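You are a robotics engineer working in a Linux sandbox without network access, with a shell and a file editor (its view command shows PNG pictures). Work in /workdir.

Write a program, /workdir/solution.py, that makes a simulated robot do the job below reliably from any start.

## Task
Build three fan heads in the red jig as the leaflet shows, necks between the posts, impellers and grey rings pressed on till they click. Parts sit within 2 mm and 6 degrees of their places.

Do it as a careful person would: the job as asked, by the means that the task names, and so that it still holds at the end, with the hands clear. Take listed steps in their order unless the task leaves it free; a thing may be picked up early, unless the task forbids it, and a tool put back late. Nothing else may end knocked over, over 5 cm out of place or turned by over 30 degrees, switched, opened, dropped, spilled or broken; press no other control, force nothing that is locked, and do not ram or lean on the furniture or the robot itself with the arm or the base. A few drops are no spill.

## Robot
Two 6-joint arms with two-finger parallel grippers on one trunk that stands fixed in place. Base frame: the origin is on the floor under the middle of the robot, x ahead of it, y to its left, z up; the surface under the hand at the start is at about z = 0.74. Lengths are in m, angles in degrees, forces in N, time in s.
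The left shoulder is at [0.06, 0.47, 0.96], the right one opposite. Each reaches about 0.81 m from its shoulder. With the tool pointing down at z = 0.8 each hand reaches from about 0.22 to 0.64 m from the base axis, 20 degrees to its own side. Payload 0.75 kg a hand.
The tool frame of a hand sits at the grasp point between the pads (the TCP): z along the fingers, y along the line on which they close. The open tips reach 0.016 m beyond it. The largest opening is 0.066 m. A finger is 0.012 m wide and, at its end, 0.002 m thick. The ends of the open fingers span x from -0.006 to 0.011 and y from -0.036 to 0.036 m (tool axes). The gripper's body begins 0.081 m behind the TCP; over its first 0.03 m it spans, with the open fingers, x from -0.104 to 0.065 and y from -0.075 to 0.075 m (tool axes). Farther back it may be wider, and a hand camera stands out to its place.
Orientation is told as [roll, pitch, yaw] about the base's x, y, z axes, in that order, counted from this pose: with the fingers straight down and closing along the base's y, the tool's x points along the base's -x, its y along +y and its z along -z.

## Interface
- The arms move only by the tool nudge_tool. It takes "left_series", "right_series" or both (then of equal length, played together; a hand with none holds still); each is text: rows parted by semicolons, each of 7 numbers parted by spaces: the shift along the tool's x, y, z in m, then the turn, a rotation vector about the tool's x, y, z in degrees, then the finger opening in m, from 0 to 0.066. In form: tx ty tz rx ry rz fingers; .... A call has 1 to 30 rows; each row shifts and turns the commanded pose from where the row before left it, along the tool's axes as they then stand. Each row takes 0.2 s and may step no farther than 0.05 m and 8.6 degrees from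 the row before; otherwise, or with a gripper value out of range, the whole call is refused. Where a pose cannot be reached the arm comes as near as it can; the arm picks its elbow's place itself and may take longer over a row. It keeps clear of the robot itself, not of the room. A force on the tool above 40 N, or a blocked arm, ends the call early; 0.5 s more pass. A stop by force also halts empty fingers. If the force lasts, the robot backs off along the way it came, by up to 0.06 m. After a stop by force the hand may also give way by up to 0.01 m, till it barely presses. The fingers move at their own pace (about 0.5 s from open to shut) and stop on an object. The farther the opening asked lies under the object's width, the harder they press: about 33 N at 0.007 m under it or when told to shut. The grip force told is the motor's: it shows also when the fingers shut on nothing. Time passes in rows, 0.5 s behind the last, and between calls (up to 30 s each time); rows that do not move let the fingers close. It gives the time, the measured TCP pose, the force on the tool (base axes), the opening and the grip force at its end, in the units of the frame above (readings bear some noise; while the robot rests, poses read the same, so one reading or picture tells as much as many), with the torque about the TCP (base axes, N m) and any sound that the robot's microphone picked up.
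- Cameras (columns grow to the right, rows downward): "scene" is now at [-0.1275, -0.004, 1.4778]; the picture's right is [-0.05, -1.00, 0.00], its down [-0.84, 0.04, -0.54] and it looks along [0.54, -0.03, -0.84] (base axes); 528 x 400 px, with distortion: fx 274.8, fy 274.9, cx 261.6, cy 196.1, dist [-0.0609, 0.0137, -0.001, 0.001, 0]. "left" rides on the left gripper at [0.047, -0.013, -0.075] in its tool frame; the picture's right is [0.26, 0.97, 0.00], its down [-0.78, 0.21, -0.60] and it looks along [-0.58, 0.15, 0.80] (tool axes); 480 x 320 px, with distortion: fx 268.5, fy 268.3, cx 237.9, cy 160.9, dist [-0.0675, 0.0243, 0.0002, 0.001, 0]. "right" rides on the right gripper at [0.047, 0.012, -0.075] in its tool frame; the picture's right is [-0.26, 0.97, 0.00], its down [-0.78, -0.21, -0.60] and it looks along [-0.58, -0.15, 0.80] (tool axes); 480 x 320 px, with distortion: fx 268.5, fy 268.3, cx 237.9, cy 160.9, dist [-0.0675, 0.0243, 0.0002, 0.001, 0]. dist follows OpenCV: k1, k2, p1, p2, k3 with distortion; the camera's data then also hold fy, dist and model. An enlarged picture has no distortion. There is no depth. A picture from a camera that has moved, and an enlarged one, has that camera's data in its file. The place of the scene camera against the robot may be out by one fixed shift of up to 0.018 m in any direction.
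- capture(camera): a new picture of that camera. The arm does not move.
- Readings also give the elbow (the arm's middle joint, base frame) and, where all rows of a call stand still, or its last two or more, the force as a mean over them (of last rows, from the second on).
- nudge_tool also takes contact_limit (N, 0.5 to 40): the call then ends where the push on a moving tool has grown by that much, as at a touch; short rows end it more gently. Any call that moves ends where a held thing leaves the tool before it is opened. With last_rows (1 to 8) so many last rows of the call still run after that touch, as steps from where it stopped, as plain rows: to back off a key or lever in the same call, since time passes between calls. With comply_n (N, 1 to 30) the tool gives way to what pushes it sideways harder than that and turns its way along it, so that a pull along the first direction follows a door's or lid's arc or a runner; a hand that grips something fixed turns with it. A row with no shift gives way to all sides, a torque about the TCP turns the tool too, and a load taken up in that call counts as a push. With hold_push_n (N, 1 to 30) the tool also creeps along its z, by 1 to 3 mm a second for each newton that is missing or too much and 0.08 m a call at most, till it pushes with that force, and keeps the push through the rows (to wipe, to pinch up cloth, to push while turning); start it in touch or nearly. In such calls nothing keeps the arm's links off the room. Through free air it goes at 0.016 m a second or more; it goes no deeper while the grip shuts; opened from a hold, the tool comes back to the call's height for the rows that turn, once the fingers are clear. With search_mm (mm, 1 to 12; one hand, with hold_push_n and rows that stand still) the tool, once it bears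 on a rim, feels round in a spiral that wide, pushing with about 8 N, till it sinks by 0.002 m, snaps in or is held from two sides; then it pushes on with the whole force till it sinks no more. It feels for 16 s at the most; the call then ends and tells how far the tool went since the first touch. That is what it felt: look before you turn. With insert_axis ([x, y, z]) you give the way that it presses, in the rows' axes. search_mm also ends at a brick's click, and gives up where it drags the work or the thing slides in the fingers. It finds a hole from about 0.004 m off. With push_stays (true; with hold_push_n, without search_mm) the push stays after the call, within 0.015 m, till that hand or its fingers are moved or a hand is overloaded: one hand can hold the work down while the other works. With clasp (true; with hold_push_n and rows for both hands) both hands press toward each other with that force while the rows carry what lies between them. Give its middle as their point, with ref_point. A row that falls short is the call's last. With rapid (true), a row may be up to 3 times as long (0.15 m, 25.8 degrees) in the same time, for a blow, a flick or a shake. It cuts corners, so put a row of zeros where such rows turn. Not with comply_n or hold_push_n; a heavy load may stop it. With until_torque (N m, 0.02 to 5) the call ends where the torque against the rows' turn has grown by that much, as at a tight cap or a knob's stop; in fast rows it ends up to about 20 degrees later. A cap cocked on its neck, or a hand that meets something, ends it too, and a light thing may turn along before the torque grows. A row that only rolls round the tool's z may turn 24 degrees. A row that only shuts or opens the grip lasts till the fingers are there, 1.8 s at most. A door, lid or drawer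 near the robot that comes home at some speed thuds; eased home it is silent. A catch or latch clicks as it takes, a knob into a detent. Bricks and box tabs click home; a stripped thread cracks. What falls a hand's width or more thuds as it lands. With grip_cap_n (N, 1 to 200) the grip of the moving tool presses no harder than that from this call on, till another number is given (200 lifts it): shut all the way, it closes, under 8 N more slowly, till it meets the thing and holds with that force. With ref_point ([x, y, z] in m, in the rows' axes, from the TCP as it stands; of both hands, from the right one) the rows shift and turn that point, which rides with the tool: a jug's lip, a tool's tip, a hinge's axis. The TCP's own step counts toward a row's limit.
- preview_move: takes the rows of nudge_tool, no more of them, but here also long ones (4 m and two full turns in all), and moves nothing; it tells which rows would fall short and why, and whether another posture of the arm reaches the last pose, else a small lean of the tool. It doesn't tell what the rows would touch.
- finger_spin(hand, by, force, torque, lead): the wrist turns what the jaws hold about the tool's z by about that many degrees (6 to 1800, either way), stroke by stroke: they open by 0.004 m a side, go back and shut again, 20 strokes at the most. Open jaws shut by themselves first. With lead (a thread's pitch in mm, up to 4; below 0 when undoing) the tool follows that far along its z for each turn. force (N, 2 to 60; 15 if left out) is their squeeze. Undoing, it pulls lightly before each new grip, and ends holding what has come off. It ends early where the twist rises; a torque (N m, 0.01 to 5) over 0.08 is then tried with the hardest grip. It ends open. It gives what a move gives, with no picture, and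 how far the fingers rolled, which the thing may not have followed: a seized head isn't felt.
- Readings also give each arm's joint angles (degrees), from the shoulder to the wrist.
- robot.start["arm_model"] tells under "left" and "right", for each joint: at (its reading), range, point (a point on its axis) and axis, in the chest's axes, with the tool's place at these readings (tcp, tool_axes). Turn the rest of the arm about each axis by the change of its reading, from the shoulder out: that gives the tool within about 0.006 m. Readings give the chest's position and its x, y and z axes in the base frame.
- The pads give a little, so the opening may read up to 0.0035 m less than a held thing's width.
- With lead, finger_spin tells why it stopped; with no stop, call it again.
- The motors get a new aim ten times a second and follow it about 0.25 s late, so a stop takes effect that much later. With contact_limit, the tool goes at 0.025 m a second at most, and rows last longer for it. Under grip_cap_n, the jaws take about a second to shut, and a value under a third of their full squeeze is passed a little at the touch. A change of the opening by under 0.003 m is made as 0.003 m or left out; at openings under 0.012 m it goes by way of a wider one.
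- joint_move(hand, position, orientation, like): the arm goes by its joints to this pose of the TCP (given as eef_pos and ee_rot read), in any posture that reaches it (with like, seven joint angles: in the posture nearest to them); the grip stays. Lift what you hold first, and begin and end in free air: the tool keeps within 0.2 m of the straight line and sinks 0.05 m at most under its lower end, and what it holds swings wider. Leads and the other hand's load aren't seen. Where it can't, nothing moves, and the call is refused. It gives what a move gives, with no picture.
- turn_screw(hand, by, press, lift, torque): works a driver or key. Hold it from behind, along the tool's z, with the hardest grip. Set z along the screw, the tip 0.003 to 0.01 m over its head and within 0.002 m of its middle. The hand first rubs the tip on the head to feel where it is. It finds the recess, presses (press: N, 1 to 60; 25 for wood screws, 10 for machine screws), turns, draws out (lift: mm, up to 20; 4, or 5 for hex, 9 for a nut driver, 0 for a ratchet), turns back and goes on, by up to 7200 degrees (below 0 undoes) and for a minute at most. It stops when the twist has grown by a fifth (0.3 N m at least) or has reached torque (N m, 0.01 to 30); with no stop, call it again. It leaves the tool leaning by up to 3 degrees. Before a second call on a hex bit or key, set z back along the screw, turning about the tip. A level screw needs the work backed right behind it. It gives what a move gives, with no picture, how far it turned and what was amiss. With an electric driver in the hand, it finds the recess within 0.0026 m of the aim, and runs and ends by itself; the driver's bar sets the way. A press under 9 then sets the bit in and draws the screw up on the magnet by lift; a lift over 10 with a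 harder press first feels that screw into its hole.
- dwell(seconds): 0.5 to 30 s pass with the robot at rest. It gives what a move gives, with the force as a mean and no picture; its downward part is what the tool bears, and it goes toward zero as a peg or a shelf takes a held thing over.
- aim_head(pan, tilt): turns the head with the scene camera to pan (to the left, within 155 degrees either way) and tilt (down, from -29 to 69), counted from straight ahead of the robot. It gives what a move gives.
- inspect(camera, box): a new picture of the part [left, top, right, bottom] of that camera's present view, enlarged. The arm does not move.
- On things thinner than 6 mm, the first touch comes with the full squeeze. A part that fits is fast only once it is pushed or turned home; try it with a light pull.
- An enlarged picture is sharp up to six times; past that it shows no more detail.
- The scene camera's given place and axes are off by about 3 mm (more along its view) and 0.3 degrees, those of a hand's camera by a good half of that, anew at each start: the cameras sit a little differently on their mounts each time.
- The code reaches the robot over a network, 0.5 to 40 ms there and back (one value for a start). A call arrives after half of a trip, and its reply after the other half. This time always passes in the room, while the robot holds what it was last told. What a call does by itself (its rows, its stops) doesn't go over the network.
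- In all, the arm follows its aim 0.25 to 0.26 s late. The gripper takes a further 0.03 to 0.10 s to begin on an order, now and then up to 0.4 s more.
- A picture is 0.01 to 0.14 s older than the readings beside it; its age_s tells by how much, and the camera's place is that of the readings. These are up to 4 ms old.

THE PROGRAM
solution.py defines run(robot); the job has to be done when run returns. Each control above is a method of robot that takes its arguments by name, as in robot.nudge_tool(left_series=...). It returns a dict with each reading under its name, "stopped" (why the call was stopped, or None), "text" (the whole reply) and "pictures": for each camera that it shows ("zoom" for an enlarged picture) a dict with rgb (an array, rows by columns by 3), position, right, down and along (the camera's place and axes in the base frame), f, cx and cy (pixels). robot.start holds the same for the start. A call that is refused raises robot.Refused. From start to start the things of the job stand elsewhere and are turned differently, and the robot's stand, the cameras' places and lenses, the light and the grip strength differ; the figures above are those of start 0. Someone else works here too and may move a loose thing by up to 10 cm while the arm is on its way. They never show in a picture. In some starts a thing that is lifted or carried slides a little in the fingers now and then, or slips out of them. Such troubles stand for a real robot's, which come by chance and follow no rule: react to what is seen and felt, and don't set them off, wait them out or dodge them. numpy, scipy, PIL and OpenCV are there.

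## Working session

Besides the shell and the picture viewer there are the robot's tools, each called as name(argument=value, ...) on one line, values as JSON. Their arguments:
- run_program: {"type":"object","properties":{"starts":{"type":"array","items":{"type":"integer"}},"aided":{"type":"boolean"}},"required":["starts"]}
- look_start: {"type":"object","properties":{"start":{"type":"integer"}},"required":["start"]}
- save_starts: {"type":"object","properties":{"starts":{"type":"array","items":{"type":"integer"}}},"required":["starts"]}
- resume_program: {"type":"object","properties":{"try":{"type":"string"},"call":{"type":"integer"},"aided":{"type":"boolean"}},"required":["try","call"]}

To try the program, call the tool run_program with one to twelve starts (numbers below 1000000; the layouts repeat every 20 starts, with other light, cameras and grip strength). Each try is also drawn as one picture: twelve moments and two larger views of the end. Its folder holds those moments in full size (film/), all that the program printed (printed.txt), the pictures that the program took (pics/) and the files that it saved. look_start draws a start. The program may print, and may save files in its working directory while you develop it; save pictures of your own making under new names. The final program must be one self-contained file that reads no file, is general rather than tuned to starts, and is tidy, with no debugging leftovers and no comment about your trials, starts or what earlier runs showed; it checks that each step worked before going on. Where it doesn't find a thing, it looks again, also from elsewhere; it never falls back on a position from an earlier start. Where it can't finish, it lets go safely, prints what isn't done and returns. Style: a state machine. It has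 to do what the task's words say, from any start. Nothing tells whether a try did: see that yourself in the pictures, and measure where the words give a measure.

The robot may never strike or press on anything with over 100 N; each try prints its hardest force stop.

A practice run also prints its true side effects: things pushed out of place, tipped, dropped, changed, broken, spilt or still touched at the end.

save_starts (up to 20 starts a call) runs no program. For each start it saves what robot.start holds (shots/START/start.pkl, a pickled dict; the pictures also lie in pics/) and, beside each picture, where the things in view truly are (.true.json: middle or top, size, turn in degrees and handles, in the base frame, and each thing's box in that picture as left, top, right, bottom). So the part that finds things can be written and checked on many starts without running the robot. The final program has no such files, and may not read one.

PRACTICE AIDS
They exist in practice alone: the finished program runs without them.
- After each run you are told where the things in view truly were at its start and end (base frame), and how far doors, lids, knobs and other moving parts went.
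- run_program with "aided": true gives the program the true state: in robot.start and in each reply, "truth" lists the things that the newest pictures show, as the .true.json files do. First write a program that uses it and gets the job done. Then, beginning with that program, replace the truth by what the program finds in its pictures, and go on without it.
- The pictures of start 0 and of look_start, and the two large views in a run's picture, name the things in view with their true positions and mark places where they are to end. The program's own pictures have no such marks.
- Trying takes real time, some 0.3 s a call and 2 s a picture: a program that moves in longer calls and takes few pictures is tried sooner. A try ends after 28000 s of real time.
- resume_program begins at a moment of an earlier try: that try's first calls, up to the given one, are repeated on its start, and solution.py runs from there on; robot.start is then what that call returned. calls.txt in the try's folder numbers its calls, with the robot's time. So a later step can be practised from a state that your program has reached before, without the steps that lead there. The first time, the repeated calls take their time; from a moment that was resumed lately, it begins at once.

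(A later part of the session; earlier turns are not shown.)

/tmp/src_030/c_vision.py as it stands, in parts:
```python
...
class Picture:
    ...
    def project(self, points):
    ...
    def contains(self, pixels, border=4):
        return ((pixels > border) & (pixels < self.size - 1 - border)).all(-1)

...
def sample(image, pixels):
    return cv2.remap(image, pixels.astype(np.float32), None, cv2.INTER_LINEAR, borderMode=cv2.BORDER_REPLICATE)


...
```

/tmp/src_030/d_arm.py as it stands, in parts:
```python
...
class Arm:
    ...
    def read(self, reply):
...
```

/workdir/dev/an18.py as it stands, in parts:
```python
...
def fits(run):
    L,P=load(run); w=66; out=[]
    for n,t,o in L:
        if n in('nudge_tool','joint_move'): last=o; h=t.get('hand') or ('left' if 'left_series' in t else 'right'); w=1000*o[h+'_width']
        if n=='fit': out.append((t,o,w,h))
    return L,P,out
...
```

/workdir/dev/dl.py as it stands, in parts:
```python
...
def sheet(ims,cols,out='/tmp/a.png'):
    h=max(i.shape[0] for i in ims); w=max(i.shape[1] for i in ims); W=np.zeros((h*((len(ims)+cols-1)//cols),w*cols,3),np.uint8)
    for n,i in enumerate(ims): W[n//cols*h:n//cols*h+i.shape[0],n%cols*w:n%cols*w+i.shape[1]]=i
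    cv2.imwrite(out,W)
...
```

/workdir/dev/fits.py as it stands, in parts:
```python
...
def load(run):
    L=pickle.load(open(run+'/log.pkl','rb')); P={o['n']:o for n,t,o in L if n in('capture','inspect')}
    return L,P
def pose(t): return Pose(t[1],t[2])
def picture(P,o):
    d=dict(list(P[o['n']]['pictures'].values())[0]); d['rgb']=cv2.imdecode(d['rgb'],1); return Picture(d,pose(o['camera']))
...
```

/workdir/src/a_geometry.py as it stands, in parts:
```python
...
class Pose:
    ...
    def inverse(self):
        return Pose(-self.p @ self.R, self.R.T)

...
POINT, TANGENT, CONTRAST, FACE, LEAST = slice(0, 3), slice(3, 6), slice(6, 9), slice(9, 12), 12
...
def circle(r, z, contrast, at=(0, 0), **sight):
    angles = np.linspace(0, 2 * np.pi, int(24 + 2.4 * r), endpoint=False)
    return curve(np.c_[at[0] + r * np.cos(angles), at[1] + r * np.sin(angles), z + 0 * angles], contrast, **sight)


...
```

```bash
cd /workdir && cat src/e_bench.py src/f_plan.py src/z_run.py
```

```text
# ---------------------------------------------------------------- the bench

class Part:
    """A part: loose while it has no seat, and done once it is checked to be home."""

    def __init__(self, kind, pose):
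        self.kind, self.pose, self.seat = kind, pose, None
        self.clicked = self.done = False
        self.misses = 0

    @property
    def thing(self):
        return self.kind.shape, self.pose


class Bench:
    """What stands on the bench, as the scene camera and the hands have seen it."""

    def __init__(self, robot):
        self.robot, self.parts, self.free_places = robot, [], np.zeros((0, 3))
        self.wide = self.camera = self.base = None
        self.mirages, self.last_seen = [], {}

    def things(self, near, but=None, within=150):
        """Shapes and poses of the jig and of the parts near a point."""
        return [(JIG, Pose())] + [part.thing for part in self.parts
                                  if part is not but and apart(part.pose.p, near) < within]

    def rise(self, points, floor, but=None):
        """How far the points have to rise to pass well over the floor's height and all that stands below them."""
        floors = np.where((self.base.inverse() @ points)[:, 0] > STAND_FRONT, floor, STAND_TOP - JIG_HEIGHT)
        outlines = [seat @ [(-44, y, POST_HEIGHT) for y in (-12, 12)] for seat in SEATS]
        for outline in outlines + [part.pose @ part.kind.outline for part in self.parts if part is not but]:
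            over = apart(points[:, None], outline).min(1) < 24
            floors[over] = np.maximum(floors[over], outline[:, 2].max())
        return max(0.0, (floors + 16 - points[:, 2]).max())

    def find_jig(self, pan, tilt):
        """Aims the head and places the scene camera and the robot's base in the world."""
        self.robot.aim_head(pan=pan, tilt=tilt)
        data = self.robot.capture(camera="scene")["pictures"]["scene"]
        self.wide = Picture(data, given_camera(data))
        turns = [rotation(z=yaw) for yaw in range(-24, 25, 8)]
        for guess in self.wide.scan(JIG, turns, grid((330, 760), (-260, 260), JIG_HEIGHT, 5), 60)[:3]:
            picture = enlarge(self.robot, "scene", self.wide, guess @ [(x, y, 0) for x in (-100, 100) for y in (-200, 200)])
            fit = Fit(picture, JIG, guess, [20, 20, 10, 0.2, 0.2, 8], radius=10, slack=6)
            if fit.match > 0.55:
                self.camera = fit.pose.inverse() @ picture.camera
                self.base = Pose(np.r_[fit.pose.p[:2], JIG_HEIGHT], rotation(z=fit.pose.yaw)).inverse()
                return True
        return False

    def survey(self):
        """Notes where there is room to stand a part, and returns the likeliest of the parts that are lacking."""
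        sightings, free = [], []
        for x in (220, 500):
            for y in range(-660, 400, 240):
                corners = [(x + dx, y + dy, JIG_HEIGHT) for dx in (-30, 330) for dy in (-40, 280)]
                picture = enlarge(self.robot, "scene", self.wide, corners)
                picture.camera = self.camera
                places = self.base @ grid((x, x + 280), (y, y + 240), JIG_HEIGHT + TRAY, 2.5)
                plain = picture.plain(places)
                free.append(places[plain])
                sightings += self.sight_parts(picture, places[~plain])
        self.free_places, self.mirages, found = np.vstack(free), [], []
        for _, kind, pose in sorted(sightings, key=lambda sighting: -sighting[0]):
            clear = all(apart(pose.p, part.pose.p) > kind.radius + part.kind.radius - 8 for part in self.parts + found)
            if clear and self.lacks(kind) > sum(part.kind is kind for part in found):
                found.append(Part(kind, pose))
                self.last_seen.setdefault(kind, pose.p)
        return found

    def sight_parts(self, picture, places):
        for kind in filter(self.lacks, LEAFLET_ORDER):
            for guess in picture.scan(kind.shape, kind.upright, places, 25):
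                fit = Fit(picture, kind.shape, guess, [5, 5, 1.5, 0.3, 0.3, 10], radius=3, starts=kind.turned(guess))
                if fit.match > 0.55:
                    yield fit.match, kind, fit.pose

    def sight_stray(self, picture, kind, middle, gripper):
        """A part not yet known in a view from above, be it level or aslant, on the bench or on other things."""
        things, fits = self.things(middle, within=220), []
        for z in (TRAY, 8, 24, 42, 58):
            places = middle * (1, 1, 0) + grid((-120, 120), (-120, 120), z, 2)
            borne = np.min([shape.distance(pose, places) for shape, pose in things], axis=0) < kind.radius
            seen = picture.contains(picture.project(places), 20) & ~picture.plain(places)
            places = places[seen & (borne | (z < 10)) & self.unexplained(kind, places)]
            turns = kind.upright + kind.aslant * (z > TRAY)
            fits += [Fit(picture, kind.shape, guess, [5, 5, 6, 6, 6, 10], things + [gripper], 3, slack=2.5)
                     for guess in picture.scan(kind.shape, turns, places, 15)]
        fits = [fit_anyhow(picture, kind, fit.pose, fit.doubt, things + [gripper], 0.7, 3, 180)
                for fit in sorted(fits, key=lambda fit: -fit.proof)[:6]]
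        fits = [fit for fit in fits if fit.proof > 0.45 and self.unexplained(kind, fit.pose.p)]
        return Part(kind, max(fits, key=lambda fit: fit.proof).pose) if fits else None

    def unexplained(self, kind, places, but=None):
        """At which places a sighting is not merely that of a known part.  Any part has details like a motor's."""
        fresh = np.ones(places.shape[:-1], bool)
        for part in self.parts + self.mirages:
            distance, rise = apart(places, part.pose.p), np.abs(places[..., 2] - part.pose.p[2])
            if part is not but and kind is MOTOR:
                fresh &= distance > part.kind.radius + 5
            elif part is not but and part.kind is kind:
                fresh &= (distance > kind.radius / 2) | (rise > kind.height - 2)
        return fresh

    def lacks(self, kind):
        return len(SEATS) - sum(part.kind is kind for part in self.parts)

    def free_spots(self, part):
        """A few clear places between the arms to stand a part on."""
        places, spots = self.free_places, []
        for place in places[np.argsort(apart(places, self.base @ (345, 0, 0)))[:6000:15]]:
            clear = (apart(places, place) < 30).sum() > 0.97 * np.pi * (30 / 2.5) ** 2
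            alone = all(apart(other.pose.p, place) > 100 for other in self.parts if other is not part)
            if clear and alone and all(apart(spot.p, place) > 45 for spot in spots):
                spots.append(Pose((*place[:2], MAT)))
        return spots[:5]

    def lose(self, part):
        """Notes that a part is no longer where it was."""
        self.parts.remove(part)
        self.last_seen[part.kind] = part.pose.p

    def in_seat(self, seat, kind):
        return next((part for part in self.parts if part.seat == seat and part.kind is kind), None)

    def missing(self, seats):
        """The kinds and seats still to be done, in the leaflet's order."""
        done = [(part.kind, part.seat) for part in self.parts if part.done]
        return [(kind, seat) for kind in LEAFLET_ORDER for seat in seats if (kind, seat) not in done]


# ---------------------------------------------------------------- planning

GRIP_POINT = np.array([1.0, 0.0, 15.0])
TILTS, HEADINGS = (21, 26, 30, 33, 36, 39, 42, 45), np.arange(-180, 180, 4)


def holding(kind, pose, heading, tilt):
    """The tool's pose when it holds a part that stands there.  A barrel's headings count from its own x."""
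    R = pose.R @ leaning(heading - (0 if kind is BARREL else pose.yaw), tilt)
    return Pose(pose @ (0, 0, kind.grip_height) - R @ GRIP_POINT, R)


def holds(arm, kind, pose, things):
    """Tables by tilt and heading: how awkward it is for the arm to hold a part there, and its wrist's roll."""
    skin = np.vstack([gripper_skin(kind.opening), gripper_skin(2 * kind.grip_radius)])
    costs, rolls = np.full((len(TILTS), len(HEADINGS)), np.inf), np.zeros((len(TILTS), len(HEADINGS)))
    for i, j in np.ndindex(costs.shape):
        tool = holding(kind, pose, HEADINGS[j], TILTS[i])
        if not (arm.reaches(tool) and arm.reaches(Pose((*tool.p[:2], 115), tool.R))):
            continue
        q = arm.joints_for(tool)
        cost = abs(TILTS[i] - 30) / 6 + ((abs(q[5]) - 145) / 50) ** 2
        cost += max(0, q[1] - 63) ** 2 / 8 + max(0, 55 - q[2]) ** 2 / 150
        points = tool @ skin
        margins = 0.1 * np.linalg.norm(points - tool @ GRIP_POINT, axis=1).clip(10, 120)
        gaps = [shape.distance(where, points) for shape, where in things] + [points[:, 2] - min(pose.p[2], TRAY)]
        room = (gaps / margins).min()
        if room > 0.2:
            costs[i, j], rolls[i, j] = cost + 3 / room, q[5]
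    return np.array([costs, rolls])


class Carry:
    """How one arm takes a part to a goal: its seat, or a place where it is taken up anew."""

    def __init__(self, arm, part, goal, seat, starts, ends):
        self.arm, self.part, self.goal, self.seat = arm, part, goal, seat
        self.origin, self.failures = (part.pose, part.seat), 0
        swings = np.abs(starts[1][:, :, None] - ends[1][:, None])
        costs = starts[0][:, :, None] + ends[0][:, None] + np.maximum(0, swings - 100) / 12
        if part.kind is BARREL:
            clear_of_neck = np.abs(np.abs(HEADINGS) - 90) > 32
            costs += np.where(np.diag(clear_of_neck), 0, np.inf)
        i, j, k = np.unravel_index(costs.argmin(), costs.shape)
        self.cost, self.tilt, self.first_heading, self.last_heading = costs[i, j, k], TILTS[i], HEADINGS[j], HEADINGS[k]

    @property
    def first_tool(self):
        return holding(self.part.kind, self.part.pose, self.first_heading, self.tilt)

    @property
    def last_tool(self):
        return holding(self.part.kind, self.goal, self.last_heading, self.tilt)

    def turn_back(self):
        """Makes the place that the part came from the goal."""
        (self.goal, self.seat), self.last_heading = self.origin, self.first_heading


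def plan_carry(bench, arms, part, seat):
    """The best next carry to bring a part to a seat, or None."""
    def ways(pose):
        return [holds(arm, part.kind, pose, bench.things(pose.p, part, 210)) for arm in arms]

    def cheapest(goal, seat, starts, ends):
        return min((Carry(arm, part, goal, seat, *pair) for arm, *pair in zip(arms, starts, ends)), key=lambda c: c.cost)

    goal = SEATS[seat].raised(part.kind.seated)
    starts, ends = ways(part.pose), ways(goal)
    best = cheapest(goal, seat, starts, ends)
    for count, spot in enumerate(bench.free_spots(part)):
        if best.cost < (16 if count else 8) or np.isinf([start[0] for start in starts]).all():
            break
        straight = ways(spot)
        for yaw in range(-96, 97, 12) if part.kind is BARREL else [0]:
            middles = np.roll(straight, -yaw // 4, axis=-1)
            carry = cheapest(Pose(spot.p, rotation(z=yaw)), None, starts, middles)
            carry.cost += 3 + cheapest(goal, seat, middles, ends).cost
            best = min(best, carry, key=lambda c: c.cost)
    return best if np.isfinite(best.cost) else None


def run(robot):
    Job(robot).run()
```

```bash
cd /workdir && sed -n 1,270p src/g_job.py
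```

```text
# ---------------------------------------------------------------- the job

PATIENCE = 90  # states that one part of one head may take
HEAD_AIMS = (0, 45), (12, 40), (-12, 52)
SEARCH_SIZES = {0: 13, 1: 49}  # places to look at, by the number of searches made in vain
FINGERTIPS = Pose(GRIP_POINT)


class Job:
    """The state machine.  Each state is a method that does one step, checks it and returns the next state."""

    def __init__(self, robot):
        self.robot, self.bench = robot, Bench(robot)
        self.arms = [Arm(robot, name) for name in ("left", "right")]
        self.seats, self.wanted = list(range(len(SEATS))), None
        self.spent, self.searches, self.lookouts = Counter(), Counter(), []
        self.arm, self.carry, self.part = self.arms[0], None, None
        self.target, self.hover = None, 0.0  # the axis that the part goes down, and the height to centre it at
        self.held, self.best_match = None, 0.0  # the part's pose in the tool, and how well it has been seen there

    def run(self):
        state = self.begin
        while state and self.spent[self.wanted] < PATIENCE + 20:
            self.spent[self.wanted] += 1
            try:
                state = self.abandon() if self.spent[self.wanted] == PATIENCE else state()
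            except (Stopped, self.robot.Refused) as reason:
                state = self.setback(f"a move was cut short: {reason}", self.recover)
        missing = [f"{kind.name} of head {seat + 1}" for kind, seat in self.bench.missing(range(len(SEATS)))]
        print("Not done: " + ", ".join(missing) if missing else "All three fan heads are built.")

    def setback(self, what, state):
        print(f"{self.wanted[0].name}, head {self.wanted[1] + 1}: {what}" if self.wanted else what)
        return state

    # -- looking

    def gripper(self):
        return gripper_shape(self.arm.width), self.arm.tool

    def surroundings(self):
        return self.bench.things(self.part.pose.p, self.part, 110) + [self.gripper()]

    def sight(self, picture, doubt, enough=0.0, radius=0.0, turn=0.0):
        """Fits the part to a picture, round where it is thought to be."""
        part, others = self.part, self.surroundings()
        if part.kind is not MOTOR:
            return fit_anyhow(picture, part.kind, part.pose, doubt, others, enough, radius, turn)
        pose = Fit(picture, MOTOR.shape, part.pose, doubt, others, 1.5 * radius).pose
        corners = pose @ BOSS_TOP @ grid((-15, 16), (-15, 16), 0, 30)
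        return fit_motor(enlarge(self.robot, self.arm.name, picture, corners), pose, others)

    def register(self, picture):
        """Corrects the arm's idea of its place by the jig."""
        others = [self.gripper()] + [part.thing for part in self.bench.parts if part is self.part or part.seat is not None]
        fit = Fit(picture, JIG, Pose(), [1.5, 1.5, 1.5, 0.3, 0.3, 0.3], others, radius=3)
        if fit.match > 0.6 and fit.count > 30:
            self.arm.drift = fit.pose.inverse() @ self.arm.drift
            picture.camera = self.arm.tool @ self.arm.mount

    def grips(self):
        """Whether the fingers are shut on something as wide as the part."""
        return self.arm.opening == 0 and abs(self.arm.width + 1.6 - 2 * self.part.kind.grip_radius) < 3.5

    def watch(self, over_jig=True):
        """Measures how the part sits in the fingers and where it is; False if it is not seen there."""
        arm, part = self.arm, self.part
        picture, part.pose = arm.picture(), arm.tool @ self.held
        fit = self.sight(picture, [0.5, 0.5, 0.3, 1, 1, 2], max(0.5, 0.8 * self.best_match), 1, 15)
        if fit.match < 0.4 or not self.grips():
            return False
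        part.pose, self.held = fit.pose, arm.tool.inverse() @ fit.pose
        self.best_match = fit.match
        if over_jig:
            self.register(picture)
            part.pose = arm.tool @ self.held
        return True

    def askew(self):
        """Whether the part has slid too far in the fingers to be fitted as planned."""
        kind = self.part.kind
        planned = self.carry.last_tool.inverse() @ self.carry.goal
        shift = np.linalg.norm(self.held @ (0, 0, kind.grip_height) - GRIP_POINT)
        return shift > 5 or (planned.inverse() @ self.held).tilt > 9

    def accept(self):
        """Notes the part as done if it lies as it should in its seat, and has clicked if it is of that sort."""
        part, kind = self.part, self.part.kind
        home = SEATS[part.seat].raised(kind.seated)
        (x, y, z), turn = part.pose.p - home.p, part.pose.yaw if kind is BARREL else 0
        fits = np.hypot(x, y) < 2 and abs(z) < kind.leeway and max(part.pose.tilt, abs(turn)) < 4
        part.done = fits and (part.clicked or not kind.clicks)
        if part.done:
            part.pose = Pose(home.p + (x, y, 0), rotation(z=part.pose.yaw))
        return part.done

    # -- moving

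    def use(self, arm):
        """Gives the bench to one arm.  Its command is set anew, since a stop of either arm resets both."""
        if arm is not self.arm:
            self.park()
            self.arm = arm
            arm.jump(arm.home)
        arm.drift, arm.trim, arm.yaw_slack = Pose(), np.zeros(6), 2.0

    def travel(self, goal, **options):
        """Moves the hand over whatever is in the way: high when it is empty, low and slowly when it carries."""
        arm = self.arm
        body = gripper_skin(arm.width if self.held else 66)[::2]
        if self.held:
            body = np.vstack([body, self.held @ self.part.kind.outline])
        floor, but, stride = (4.0, self.part, 24) if self.held else (70.0, None, 43)
        arm.follow(arm.route(goal, lambda tool: self.bench.rise(tool @ body, floor, but), stride), rest=1, **options)

    def look_down(self, place, height):
        """Brings a hand's camera over a place, if one can get there."""
        views = [(arm, Pose((*place[:2], height), leaning(arm.bearing(place) + turn, tilt)))
                 for tilt in (36, 48) for turn in (20, -20, 45, -45)
                 for arm in sorted(self.arms, key=lambda arm: arm is not self.arm)]
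        for arm, view in views:
            if arm.reaches(view):
                self.use(arm)
                self.travel(view, opening=66.0)
                return True
        return False

    def park(self):
        arm = self.arm
        if np.abs(arm.joints - arm.home).max() > 5:
            self.travel(arm.tool_at(arm.home), opening=66.0)

    def bear_down(self, place, push):
        """Pushes the held part down with that many newtons, and steers it toward the place."""
        self.arm.step(self.held, place.raised((self.arm.tool @ self.held).p[2]), push=push, rest=1)

    def let_go(self):
        arm, part = self.arm, self.part
        part.pose, self.held = arm.tool @ self.held, None
        arm.drive(opening=part.kind.opening, rest=2)
        arm.go(arm.tool.raised(15), arm.tool.raised(35), rest=1)

    # -- states: getting ready

    def begin(self):
        """Clears the view and finds the jig."""
        for self.arm in self.arms:
            self.arm.jump(self.arm.home)
        if not any(self.bench.find_jig(*aim) for aim in HEAD_AIMS):
            return self.setback("the jig is not to be seen", self.finish)
        return self.calibrate

    def calibrate(self):
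        """Learns how each arm errs from views of the jig and of its own fingers."""
        for self.arm in self.arms:
            self.arm.base, self.arm.offsets = self.bench.base, np.zeros(6)
            learnt = self.study_jig()
            self.park()
            if not learnt:
                self.spent[None] += PATIENCE // 4
                return self.setback(f"the {self.arm.name} hand does not see the jig well", self.begin)
        return self.survey

    def study_jig(self):
        arm, sightings, mounts = self.arm, [], []
        for y, back, height, turn, tilt, opening in ((95, 40, 130, 25, 40, 66), (0, 140, 140, 45, 50, 66), (95, 0, 80, 15, 30, 45),
                                                     (48, 60, 100, 55, 38, 45), (95, 60, 110, -25, 40, 66), (48, 20, 80, -18, 30, 55)):
            above = np.array([0, y * arm.side, height])
            bearing = arm.bearing(above)
            views = (Pose(above - rotation(z=bearing)[:, 0] * distance, leaning(bearing + arm.side * turn, tilt))
                     for distance in range(back, 300, 5))
            view = next(filter(arm.reaches, views), None)
            if view is None:
                continue
            arm.follow(arm.route(view, lambda tool: max(0, 80 - tool.p[2]), 43), opening=opening, rest=2)
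            picture = arm.picture()
            if sightings:
                jig = Fit(picture, JIG, Pose(), [25, 25, 15, 4, 4, 4], [self.gripper()], 12, slack=4)
            else:
                starts = [Pose().swung(view.p, rotation(z=yaw)) for yaw in range(-15, 16, 3)]
                jig = Fit(picture, JIG, Pose(), [25, 25, 15, 6, 6, 6], [self.gripper()], 40, starts, 8)
            starts = picture.along_view(arm.tool, np.arange(-9, 9.1, 1.5))
            fingers = Fit(picture, *self.gripper(), [3, 3, 3, 0.3, 0.3, 0.3], (), 7, starts, 2.5)
            if fingers.match > 0.75:
                mounts.append(arm.mount.step_to(fingers.pose.inverse() @ picture.camera))
            if jig.match > 0.7:
                sightings.append((arm.joints, jig.pose.inverse() @ picture.camera))
                arm.calibrate(sightings)
        if len(sightings) < 3 or not mounts:
            return False
        arm.mount = arm.mount.moved(np.median(mounts, axis=0))
        arm.calibrate(sightings)
        return True

    def survey(self):
        """Looks over the bench.  A part that turns up after the start may lie at any height, so it is only a hint."""
        bench = self.bench
        self.park()
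        found = bench.survey()
        if self.wanted is None:
            bench.parts += found
        self.lookouts = [(part.kind, part.pose.p) for part in found]
        for kind in filter(bench.lacks, LEAFLET_ORDER):
            start = bench.last_seen.get(kind, np.zeros(3))
            places = start + grid((-770, 771), (-770, 771), 0, 110)
            count = SEARCH_SIZES.get(self.searches[kind], 0)
            self.lookouts += [(kind, place) for place in places[np.argsort(apart(places, start))[:count]]]
            self.searches[kind] += 1
        return self.search

    def search(self):
        """Looks down with a hand at one place after another, for the parts that are lacking."""
        while self.lookouts:
            kind, place = self.lookouts[0]
            if self.bench.lacks(kind) and self.look_down(place, 125):
                stray = self.bench.sight_stray(self.arm.picture(), kind, place, self.gripper())
                if stray:
                    self.part = stray
                    self.bench.parts.append(stray)
                    return self.gauge
            self.lookouts.pop(0)
        return self.choose

    def gauge(self):
        """Measures from three sides how a part lies that has strayed, or that is in doubt."""
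        bench, part, views, pose, proof = self.bench, self.part, [], self.part.pose, 0.0
        for way in (0, 120, 240):
            if self.look_down(part.pose.p + rotation(z=way) @ (32, 0, 0), max(85, part.pose.p[2] + part.kind.height + 60)):
                picture = self.arm.picture()
                self.register(picture)
                views.append((picture, self.surroundings()))
                fit = self.sight(picture, [4, 4, 6, 3, 3, 10], 0.7, 6, 180)
                if fit.proof > proof:
                    pose, proof = fit.pose, fit.proof
        if part.kind is not MOTOR:
            pose, proof = triangulate(views, part.kind, pose)
        if part.seat is None:
            credible = pose.p[2] > MAT - 5 and bench.unexplained(part.kind, pose.p, part)
        else:
            credible = pose.p[2] > part.kind.seated - 5
        if credible and proof > 0.45:
            part.pose = pose if pose.tilt > 4 else Pose(pose.p, rotation(z=pose.yaw))
            self.searches[part.kind] = 0
            if part.seat is not None:
                self.accept()
            return self.search
        if not self.lookouts:
            bench.lose(part)
            return self.setback("it is not where it should be", self.survey)
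        bench.parts.remove(part)
        bench.mirages.append(part)
        return self.search

    def choose(self):
        """Picks the leaflet's next step, and a part and an arm for it."""
        bench = self.bench
        if not bench.missing(self.seats):
            return self.finish
        self.wanted = kind, seat = bench.missing(self.seats)[0]
        loose = sorted((part for part in bench.parts if part.kind is kind and part.seat is None),
                       key=lambda part: (part is not self.part, apart(part.pose.p, SEATS[seat].p)))
        parts = [bench.in_seat(seat, kind)] if bench.in_seat(seat, kind) else loose
        self.carry = next(filter(None, (plan_carry(bench, self.arms, part, seat) for part in parts)), None)
        if self.carry is None:
            return self.setback("none is found within reach", self.look_again)
        self.part = self.carry.part
        self.use(self.carry.arm)
        return self.approach
```

```bash
cd /workdir && sed -n 271,510p src/g_job.py
```

```text
    def look_again(self):
        """Turns the head for another view of the bench."""
        self.spent[self.wanted] += 15
        if self.spent[self.wanted] >= PATIENCE:
            return self.abandon
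        self.park()
        first = self.spent[self.wanted] // 16 % len(HEAD_AIMS)
        if not any(self.bench.find_jig(*aim) for aim in HEAD_AIMS[first:] + HEAD_AIMS[:first]):
            return self.setback("the jig is not to be seen", self.finish)
        return self.survey

    # -- states: fetching a part

    def approach(self):
        """Looks at the part from above."""
        part = self.part
        self.travel(self.carry.first_tool.raised(45), opening=66.0)
        picture = self.arm.picture()
        if part.seat is not None:
            self.register(picture)
        fit = self.sight(picture, [8, 8, 1, 0.5, 0.5, 10], radius=16, turn=180)
        if fit.match < 0.4:
            self.bench.lose(part)
            return self.setback("it is not where it was", self.survey)
        turned = part.kind is BARREL and abs(wrapped(fit.pose.yaw - part.pose.yaw)) > 8
        moved = apart(fit.pose.p, part.pose.p) > 7
        part.pose = fit.pose
        if part.seat is not None and self.accept():
            return self.choose
        return self.choose if moved or turned else self.grasp

    def grasp(self):
        """Brings the fingertips down round the part and shuts them."""
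        arm, part, kind = self.arm, self.part, self.part.kind
        clear = kind.height - kind.grip_height + 9
        across = self.carry.first_tool.R[:, 1]
        way = np.r_[unit(UP - across * across[2]), 0, 0, 0]
        arm.go(self.carry.first_tool.moved(clear * way), opening=kind.opening, rest=1)
        fit = self.sight(arm.picture(), [2, 2, 1, 0.5, 0.5, 3], radius=4, turn=15)
        if fit.match < 0.4:
            return self.approach
        part.pose = fit.pose
        self.carry.origin = part.pose, part.seat
        goal = (self.carry.first_tool @ FINGERTIPS).moved(-min(part.misses, 3) * way)
        arm.steer(FINGERTIPS, goal.moved(clear * way), 1.5, 4)
        arm.steer(FINGERTIPS, goal.moved(1.5 * way), 2.0, 2.5)
        arm.steer(FINGERTIPS, goal, 1.3, 0.7, 10)
        if np.linalg.norm(arm.error(FINGERTIPS, goal)[:3]) > 2.8 + 2 * part.misses:
            part.misses += 1
            arm.go(arm.tool.moved(20 * way), rest=1)
            return self.setback("the fingers do not get round it", self.gauge)
        arm.drive(opening=0.0, rest=3)
        self.held, self.best_match = arm.tool.inverse() @ part.pose, 0.7
        if not self.grips():
            part.misses += 1
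            self.let_go()
            return self.setback("the fingers missed it", self.gauge)
        return self.lift

    def lift(self):
        self.part.seat, self.part.misses, self.arm.trim = None, 0, np.zeros(6)
        self.arm.go(self.arm.tool.raised(25), rest=1)
        if not self.watch(over_jig=False):
            return self.lose_sight
        return self.transport

    def transport(self):
        """Carries the part to a little above its goal."""
        arm, part, carry = self.arm, self.part, self.carry
        if self.askew() and carry.origin[1] is None:
            carry.turn_back()
        if carry.seat is None:
            self.travel(carry.last_tool.raised(14))
            return self.put_down
        below = self.bench.in_seat(carry.seat, SITS_ON.get(part.kind))
        yaw, arm.yaw_slack = (0, 0.5) if part.kind is BARREL else ((carry.last_tool @ self.held).yaw, 2.0)
        self.target = Pose((below.pose if below else carry.goal).p * (1, 1, 0), rotation(z=yaw))
        self.hover = part.kind.entry + 4
        self.travel(self.target.raised(self.hover + 14) @ self.held.inverse())
        return self.align

    def put_down(self):
        """Stands the part on the bench, to be taken up anew."""
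        arm, part, carry = self.arm, self.part, self.carry
        self.watch(over_jig=False)
        taken_at = (self.held.inverse() @ GRIP_POINT)[2]
        goal = (carry.last_tool @ FINGERTIPS).raised(taken_at - part.kind.grip_height)
        arm.step(FINGERTIPS, goal.raised(3))
        arm.step(FINGERTIPS, goal, push=2.5)
        self.let_go()
        part.pose = Pose((*part.pose.p[:2], carry.goal.p[2]), rotation(z=part.pose.yaw))
        return self.choose

    # -- states: fitting a part

    def align(self):
        """Centres the part just over what it goes into."""
        arm = self.arm
        for _ in range(2):
            if not self.watch():
                return self.lose_sight
            if self.askew() and self.carry.origin[1] is None:
                return self.setback("it has slid in the fingers", self.transport)
            arm.steer(self.held, self.target.raised(self.hover), 0.9, 1.5)
        error = arm.error(self.held, self.target)
        if np.hypot(*error[:2]) > 1.6 or abs(error[5]) > 5 * arm.yaw_slack:
            return self.back_off("the arm does not settle")
        return self.lower

    def lower(self):
        """Lets the part down, a little at a time, till it rests on the one below."""
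        arm, part, kind = self.arm, self.part, self.part.kind
        arm.clicks, push = 0, 2
        while push <= 8:
            height = (arm.tool @ self.held).p[2]
            part.seat = self.carry.seat if height < kind.mouth + 10 else None
            arm.step(self.held, self.target.raised(max(kind.seated, height - 6)), push=push, rest=1)
            if not self.watch():
                return self.lose_sight
            if part.pose.p[2] < kind.seated + kind.leeway and part.pose.tilt < 4:
                part.seat = self.carry.seat
                return self.press if kind.clicks and not part.clicked else self.settle
            if part.pose.p[2] > height - 1.5:
                push += 2 if apart(part.pose.p, self.target.p) < 1.8 else 4
        return self.back_off("it sticks")

    def back_off(self, why):
        """Lifts the part off whatever it has met, for another try."""
        height, self.part.seat = (self.arm.tool @ self.held).p[2], None
        self.hover = np.clip(height + 5, self.part.kind.mouth + 3, self.part.kind.entry + 6)
        self.arm.go(self.arm.tool.raised(max(0, self.hover + 2 - height)), rest=1)
        self.carry.failures += 1
        if self.carry.failures < 4 or self.carry.origin[1] is not None:
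            return self.setback(why, self.align)
        below = self.bench.in_seat(self.carry.seat, LEAFLET_ORDER[LEAFLET_ORDER.index(self.part.kind) - 1])
        if below:
            below.done = False
        self.carry.turn_back()
        return self.setback(f"{why}; it is put back", self.transport)

    def press(self):
        """Presses harder and harder till the click."""
        arm, part = self.arm, self.part
        for push in range(9, 34, 3):
            if arm.clicks or np.linalg.norm(arm.force) > 35:
                break
            self.bear_down(self.target, push)
            if push % 6 == 0 and not arm.clicks:
                if not (self.watch() and part.pose.tilt < 5 and apart(part.pose.p, self.target.p) < 2.5):
                    break
        self.bear_down(self.target, 1)
        part.clicked = arm.clicks > 0
        return self.release

    def settle(self):
        """Presses the part home lightly, and nudges it to the middle of the seat."""
        middle = Pose(SEATS[self.part.seat].p, self.target.R)
        self.bear_down(self.target, 7)
        for _ in range(6):
            self.bear_down(middle, 1)
            if apart((self.arm.tool @ self.held).p, middle.p) < 0.6:
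                break
        return self.release

    def release(self):
        self.let_go()
        self.arm.drive(opening=66.0, rest=2)
        return self.verify

    def verify(self):
        """Looks whether the part is home; if it is not, it will be taken up again."""
        picture = self.arm.picture()
        self.register(picture)
        fit = self.sight(picture, [1, 1, 0.5, 1, 1, 3], 0.6, 1, 15)
        if fit.match > 0.45:
            self.part.pose = fit.pose
            if self.accept():
                return self.choose
        return self.setback("it does not look home", self.gauge)

    # -- states: mishaps and the end

    def lose_sight(self):
        """The part is not seen in the fingers: it is put back if it is still felt there."""
        if not self.grips():
            return self.setback("it slipped out of the fingers", self.recover)
        if self.part.seat is not None:
            return self.release
        self.carry.turn_back()
        return self.setback("it is not seen in the fingers", self.transport)

    def recover(self):
        """Lifts the hand clear after a stop, and goes on from what it then holds."""
        arm, part = self.arm, self.part
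        fitting = self.held and part.seat is not None
        if fitting:
            part.clicked |= arm.clicks > 0
            if part.clicked or (arm.tool @ self.held).p[2] < part.kind.seated + part.kind.leeway:
                self.let_go()
            else:
                part.seat = None
        if not arm.in_step:
            arm.go(arm.tool.raised(np.clip(120 - arm.tool.p[2], 0, 15 if fitting else 45)))
            arm.jump(arm.command)
        if self.wanted is None:
            return self.begin
        if self.held and self.grips():
            return self.transport
        if self.held:
            part.pose, self.held, seat = arm.tool @ self.held, None, self.carry.seat
            if seat is not None and apart(part.pose.p, SEATS[seat].p) < 12:
                part.pose, part.seat = SEATS[seat].raised(part.kind.seated), seat
            else:
                self.bench.lose(part)
        self.travel(arm.tool.raised(max(0, 100 - arm.tool.p[2])))
        arm.drive(opening=66.0, rest=3)
        return self.gauge if part in self.bench.parts and not part.done else self.survey

    def abandon(self):
        """Gives up the head in hand, after putting down what the fingers hold."""
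        if self.wanted is None:
            return self.finish
        self.seats = [seat for seat in self.seats if seat != self.wanted[1]]
        if not self.held:
            return self.choose
        self.carry.turn_back()
        return self.transport if self.part.seat is None and self.carry.seat is None else self.release

    def finish(self):
        self.park()
        return None
```

```bash
cd /workdir && cat dev/an38.py; cat dev/dl.py; cat dev/x5.py; cat dev/fits.py; ls runs | tail -15; df -h /workdir | tail -1
```

```text
"""neck agreement in all barrel sights, old and new"""
exec(open('/workdir/dev/fits.py').read().split("if __name__")[0])
np.set_printoptions(linewidth=200, suppress=True, precision=1)
K={k.name:k for k in LEAFLET_ORDER}
ST={(8,8,1,.5,.5,10):('ap',0,16,180),(2,2,1,.5,.5,3):('gr',0,4,15),(.5,.5,.3,1,1,2):('wa',.6,1,15),(1,1,.5,1,1,3):('ve',.6,1,15)}
def neck(e,a): m=e[:,0]<-28.7; return a[m].mean() if m.any() else -1
S={}
for run in sys.argv[1:]:
    L,P=load(run); R={o['n']:o for n,t,o in L if n=='nudge_tool'}; F={}
    for n,t,o in L:
        if n=='fit' and t=='barrel' and o['count']: F.setdefault(o['n'],[]).append(o)
    for n,fs in F.items():
        o=fs[0]; st=ST.get(tuple(o['doubt']))
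        if not st: continue
        pic=picture(P,o); name=list(P[n]['pictures'])[0]; w=1000*R[max(k for k in R if k<n)][name+'_width']
        others=[(JIG if a=='jig' else gripper_shape(w) if a=='fingers' else K[a].shape,pose(b)) for a,b in o['others']]
        g=pose(o['guess']); b=max(fs,key=lambda o:o['match'])
        f=fit_anyhow(pic,BARREL,g,o['doubt'],others,*st[1:]); d=pose(b['pose']).step_to(f.pose)
        old,new=neck(b['edges'],b['agrees']),neck(f.edges,f.agrees); S.setdefault(st[0],[]).append((old,new))
        if new<.6 or np.abs(d).max()>1.2: print(run[5:],n,st[0],'%.2f neck %.2f -> %.2f neck %.2f'%(b['match'],old,f.match,new),d,flush=True)
for k,v in S.items(): print(k,len(v),'neck lost',(np.array(v)<.6).sum(0))
import sys,pickle,glob; sys.path.insert(0,'/workdir/dev')
for f in sorted(glob.glob('/workdir/src/[a-m]_*.py')): exec(compile(open(f).read(),f,'exec'))
np.set_printoptions(linewidth=200,suppress=True,precision=2,legacy='1.25')
def draw(pic,items,k=2,gain=1.0):
    im=cv2.convertScaleAbs(cv2.resize(pic.rgb[...,::-1],None,fx=k,fy=k,interpolation=cv2.INTER_CUBIC).clip(0,255),alpha=gain)
    for it in items:
        if isinstance(it,tuple): E,pose=it; good=np.ones(len(E),bool)
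        elif it.count: E,pose,good=it.edges,it.pose,it.agrees
        else: continue
        for u,g in zip(pic.project(pose@E[:,POINT]),good): cv2.circle(im,tuple(np.round(((u+.5)*k-.5)*16).astype(int)),16 if k<2 else 22,(0,255,0) if g else (0,0,255),-1,cv2.LINE_AA,4)
    return im
def sheet(ims,cols,out='/tmp/a.png'):
    h=max(i.shape[0] for i in ims); w=max(i.shape[1] for i in ims); W=np.zeros((h*((len(ims)+cols-1)//cols),w*cols,3),np.uint8)
    for n,i in enumerate(ims): W[n//cols*h:n//cols*h+i.shape[0],n%cols*w:n%cols*w+i.shape[1]]=i
    cv2.imwrite(out,W)
def shape_ba(make,g0,sg,obs,reaches=(6,4,3,2,2)):
    """obs: list of [picture,pose,doubt,args]; make(g,*args)->Shape"""
    g=np.array(g0,float); g0=g.copy(); sg=np.array(sg,float); G=[o[1] for o in obs]
    for reach in reaches:
        M=[]
        for pic,pose,d,a in obs:
            S=make(g,*a); S.edges=np.c_[S.edges,np.arange(len(S.edges))]; E=pic.visible(S,pose); u,n=pic.trace(E,pose); off,st=pic.find_edges(u,n,E[:,CONTRAST],reach)
            M.append((E[:,-1].astype(int),u+off[:,None]*n,n,np.sqrt(np.clip(st/3-.3,0,1.5))))
        def res(x):
            r=[(x[:len(g)]-g0)/sg]
            for i,((pic,_,d,a),(ix,t,n,w)) in enumerate(zip(obs,M)):
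                s=x[len(g)+6*i:][:6]; m=((pic.project(G[i].moved(s)@make(x[:len(g)],*a).edges[ix][:,POINT])-t)*n).sum(1)
                c=reach/4; r+=[w*np.sign(m)*c*np.sqrt(np.log1p((m/c)**2)),s/d]
            return np.concatenate(r)
        x=least_squares(res,np.r_[g,np.concatenate([a.step_to(o[1]) for a,o in zip(G,obs)])],diff_step=None,max_nfev=8).x; g=x[:len(g)]
        for i,o in enumerate(obs): o[1]=G[i].moved(x[len(g)+6*i:][:6])
        print(reach,g)
    print(x[len(g):].reshape(-1,6))
    return g
def traced(name):
    f = getattr(Job, name)
    def g(s, *a, **k):
        NOW['state'] = name; c = s.carry
        if name == 'approach': x = (s.arm.name, s.part.kind.name, s.part.pose.p, 'seat', c.seat, 't%d h%d/%d c%.0f' % (c.tilt, c.first_heading, c.last_heading, c.cost))
        elif name == 'lift': x = ('w', s.arm.width, 'e', s.arm.error(FINGERTIPS, c.first_tool @ FINGERTIPS))
        elif name == 'lower': x = (s.arm.error(s.held, s.target.raised(s.part.kind.mouth)),)
        else: x = ()
        say(name.upper(), *x); p = s.part
        r = f(s, *a, **k)
        if name == 'verify' and p.seat is not None: say('   SEATED', p.kind.name, p.seat, p.done, p.pose.p - SEATS[p.seat].raised(p.kind.seated).p)
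        if name == 'gauge' or name == 'search' and r.__name__ == 'gauge': say('   POSE', name, s.part.kind.name, s.part.pose.p, 'tilt %.0f yaw %.0f' % (s.part.pose.tilt, s.part.pose.yaw), s.part in s.bench.parts, s.part.seat, s.part.done)
        if name == 'survey': say('   FOUND', len(s.bench.parts), Counter(p.kind.name[-4:] for p in s.bench.parts if p.seat is None), [(k.name, p.round()) for k, p in s.lookouts[:2]])
        return r
    g.__name__ = name; setattr(Job, name, g)
for n in dir(Job):
    if n in 'begin calibrate survey look_again approach grasp lift transport put_down align lower press settle release verify lose_sight recover abandon inspect finish search gauge upright'.split(): traced(n)
_sb = Job.setback
def _setback(s, what, state): say('### SETBACK', what); return _sb(s, '[%d] %s' % (NOW['n'], what), state)
Job.setback = _setback
_w = Job.watch
def _watch(s, *a, **k):
    h = s.held; r = _w(s, *a, **k); t = s.arm.tool
    say('    watch', r, 'slide', (t @ h).step_to(t @ s.held), *(('at', Pose(s.target.p + s.part.kind.seated * UP, s.target.R).step_to(s.part.pose), 'f', s.arm.force) if s.target and NOW['state'] not in ('lift', 'put_down') else ()))
    return r
Job.watch = _watch
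_st = Arm.step
def _step(s, frame, goal, push=0.0, **k):
    r = _st(s, frame, goal, push, **k)
    if push: say('    push', push, 'f', s.force)
    return r
Arm.step = _step
_tri = triangulate
def triangulate(views, kind, guess):
    r = _tri(views, kind, guess); say('    triangulate', len(views), r[0].p, 'tilt %.0f proof %.2f' % (r[0].tilt, r[1])); return r
def run(robot):
    t=time.time()
    try: Job(Logged(robot)).run()
    except Exception: traceback.print_exc(file=sys.stdout)
    save(); print('real %.0f cpu %.0f calls %d'%(time.time()-t,time.process_time(),NOW['n']))
"""fits.py RUN n1,n2,... [cols scale]: overlays of logged fits at those call numbers"""
exec(open('/workdir/dev/dl.py').read())
def load(run):
    L=pickle.load(open(run+'/log.pkl','rb')); P={o['n']:o for n,t,o in L if n in('capture','inspect')}
    return L,P
def pose(t): return Pose(t[1],t[2])
def picture(P,o):
    d=dict(list(P[o['n']]['pictures'].values())[0]); d['rgb']=cv2.imdecode(d['rgb'],1); return Picture(d,pose(o['camera']))
if __name__=='__main__':
    L,P=load(sys.argv[1]); ims=[]; k=float(sys.argv[4]) if len(sys.argv)>4 else 1
    for c in map(int,sys.argv[2].split(',')):
        c=min(P,key=lambda n:abs(n-c)); F=[o for n,t,o in L if n=='fit' and o['n']==c]
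        F=[f for f in F if 'best' not in sys.argv or f is max(F,key=lambda f:f['match']*(f['count']>40)*(f['doubt'][3]!=.3))]
        if not F:
            im=cv2.resize(cv2.imdecode(list(P[c]['pictures'].values())[0]['rgb'],1)[...,::-1],None,fx=k,fy=k)
        else:
            pic=picture(P,F[0]); im=cv2.resize(pic.rgb[...,::-1],None,fx=k,fy=k,interpolation=cv2.INTER_CUBIC).clip(0,255).astype(np.uint8)
        for o in F:
            if not o['count']: continue
            pic.camera=pose(o['camera'])
            for u,g in zip(pic.project(pose(o['pose'])@o['edges'][:,POINT]),o['agrees']): cv2.circle(im,tuple(np.round(((u+.5)*k-.5)*16).astype(int)),10,(0,255,0) if g else (0,0,255),-1,cv2.LINE_AA,4)
        im=np.ascontiguousarray(im); cv2.putText(im,str(c),(4,16),0,.55,(0,255,255),1); ims.append(im)
    sheet(ims,int(sys.argv[3]) if len(sys.argv)>3 else 3)
028_start59
028_start60
028_start76
028_start94
029_start59
029_start60
029_start61
029_start62
029_start63
030_start64
030_start65
030_start66
030_start67
030_start68
030_start69
/dev/vda        252G  7.2G   74G   9% /
```

```bash
cd /workdir && cat > dev/an39.py <<'EOF'
"""neck crops with overlay"""
exec(open('/workdir/dev/fits.py').read().split("if __name__")[0])
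import random; random.seed(1)
ims=[]; rows=[]
for run in sys.argv[1:]:
    L,P=load(run); F={}
    for n,t,o in L:
        if n=='fit' and t=='barrel' and o['count'] and tuple(o['doubt'])==(.5,.5,.3,1,1,2) and o['match']>.7: F[o['n']]=o
    for n in random.sample(list(F),min(3,len(F))):
        o=F[n]; pic=picture(P,o); ps=pose(o['pose'])
        c=pic.project(ps@np.array([-38,0,24.])); eye=ps.inverse()@pic.camera.p
        k=4; x0,y0=int(c[0]-45),int(c[1]-35)
        im=cv2.warpAffine(pic.rgb[...,::-1],np.array([[k,0,-x0*k+(k-1)/2],[0,k,-y0*k+(k-1)/2]],float),(360,280),flags=cv2.INTER_CUBIC).clip(0,255).astype(np.uint8)
        im=cv2.convertScaleAbs(im,alpha=1.5)
        for u,g in zip(pic.project(ps@o['edges'][:,POINT]),o['agrees']):
            cv2.circle(im,tuple(np.round(((u-(x0,y0)+.5)*k-.5)*16).astype(int)),14,(0,255,0) if g else (0,0,255),-1,cv2.LINE_AA,4)
        cv2.putText(im,'%s %d eye %s'%(run[-2:],n,eye.round()),(4,16),0,.45,(0,255,255),1); ims.append(im)
sheet(ims,4)
EOF
OMP_NUM_THREADS=1 python3 dev/an39.py runs/030_start64 runs/030_start65 runs/030_start66 runs/030_start68
```

```text
(no output)
```

View /tmp/a.png

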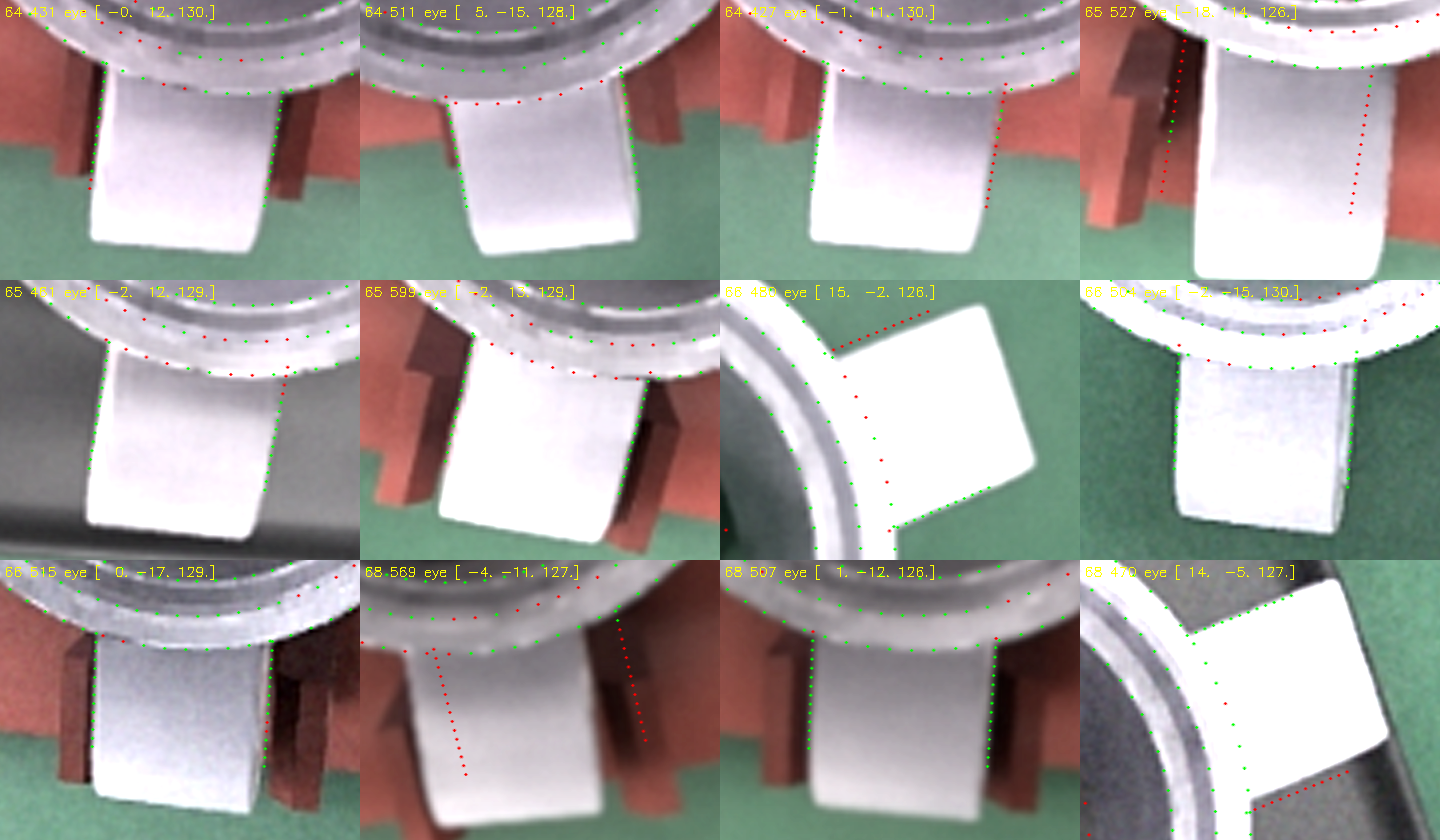

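```bash
cd /workdir && cat > dev/an40.py <<'EOF'
"""apparent neck width"""
exec(open('/workdir/dev/fits.py').read().split("if __name__")[0])
rows=[]
for run in sys.argv[1:]:
    L,P=load(run); F={}
    for n,t,o in L:
        if n=='fit' and t=='barrel' and o['count'] and o['doubt'][0] in (.5,1,2) and o['match']>.7: F[o['n']]=o
    for n,o in F.items():
        pic=picture(P,o); ps=pose(o['pose']); eye=ps.inverse()@pic.camera.p
        r=[]
        for side in (1,-1):
            xs=np.linspace(-30,-45,16); ys=np.arange(6,12,.05)*side
            pts=np.stack(np.broadcast_arrays(xs[:,None],ys[None],26.),-1); px=pic.project(ps@pts)
            if not pic.contains(px).all(): break
            im=sample(pic.rgb,px).sum(-1); d=-gaussian_filter1d(im,3,axis=1,order=1)
            r.append([np.abs(ys[d[a:b].mean(0).argmax()]) for a,b in((0,5),(5,11),(11,16))])
        if len(r)==2: rows.append(np.r_[int(run[-2:]),eye,np.sum(r,0),np.array(r)[:,1]])
A=np.array(rows); print(len(A))
for s in np.unique(A[:,0]): B=A[A[:,0]==s]; print(s,len(B),np.median(B[:,4:7],0),np.percentile(B[:,5],[10,90]))
print(np.median(A[:,4:7],0))
for lo,hi in((-60,-14),(-14,-7),(-7,7),(7,14),(14,60)):
    B=A[(A[:,2]>lo)&(A[:,2]<=hi)]; print(lo,hi,len(B),np.median(B[:,4:7],0) if len(B) else '')
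EOF
OMP_NUM_THREADS=1 python3 dev/an40.py runs/029_* runs/030_* runs/028_start76 runs/028_start94
```

```text
412
59.0 33 [17.7  17.65 17.55] [16.98 18.02]
60.0 27 [17.8  17.65 17.5 ] [17.01 17.95]
61.0 31 [17.65 17.7  17.5 ] [16.9  17.85]
62.0 25 [17.7  17.55 17.6 ] [15.43 17.85]
63.0 29 [17.5  17.4  17.55] [15.25 17.71]
64.0 28 [17.72 17.4  17.57] [15.55 17.75]
65.0 50 [17.9  17.85 17.75] [17.14 18.15]
66.0 30 [17.52 17.5  17.32] [16.96 17.9 ]
67.0 26 [17.82 17.45 17.3 ] [16.32 18.02]
68.0 42 [17.62 17.67 17.47] [16.95 17.95]
69.0 32 [17.65 17.6  17.5 ] [17.2  17.84]
76.0 31 [17.7  17.4  17.45] [16.85 17.9 ]
94.0 28 [17.65 17.47 17.5 ] [15.72 17.8 ]
[17.7  17.6  17.55]
-60 -14 86 [17.8  17.75 17.6 ]
-14 -7 87 [17.7 17.7 17.5]
-7 7 32 [16.9  16.95 16.9 ]
7 14 167 [17.65 17.45 17.55]
14 60 40 [17.77 17.7  17.65]
```

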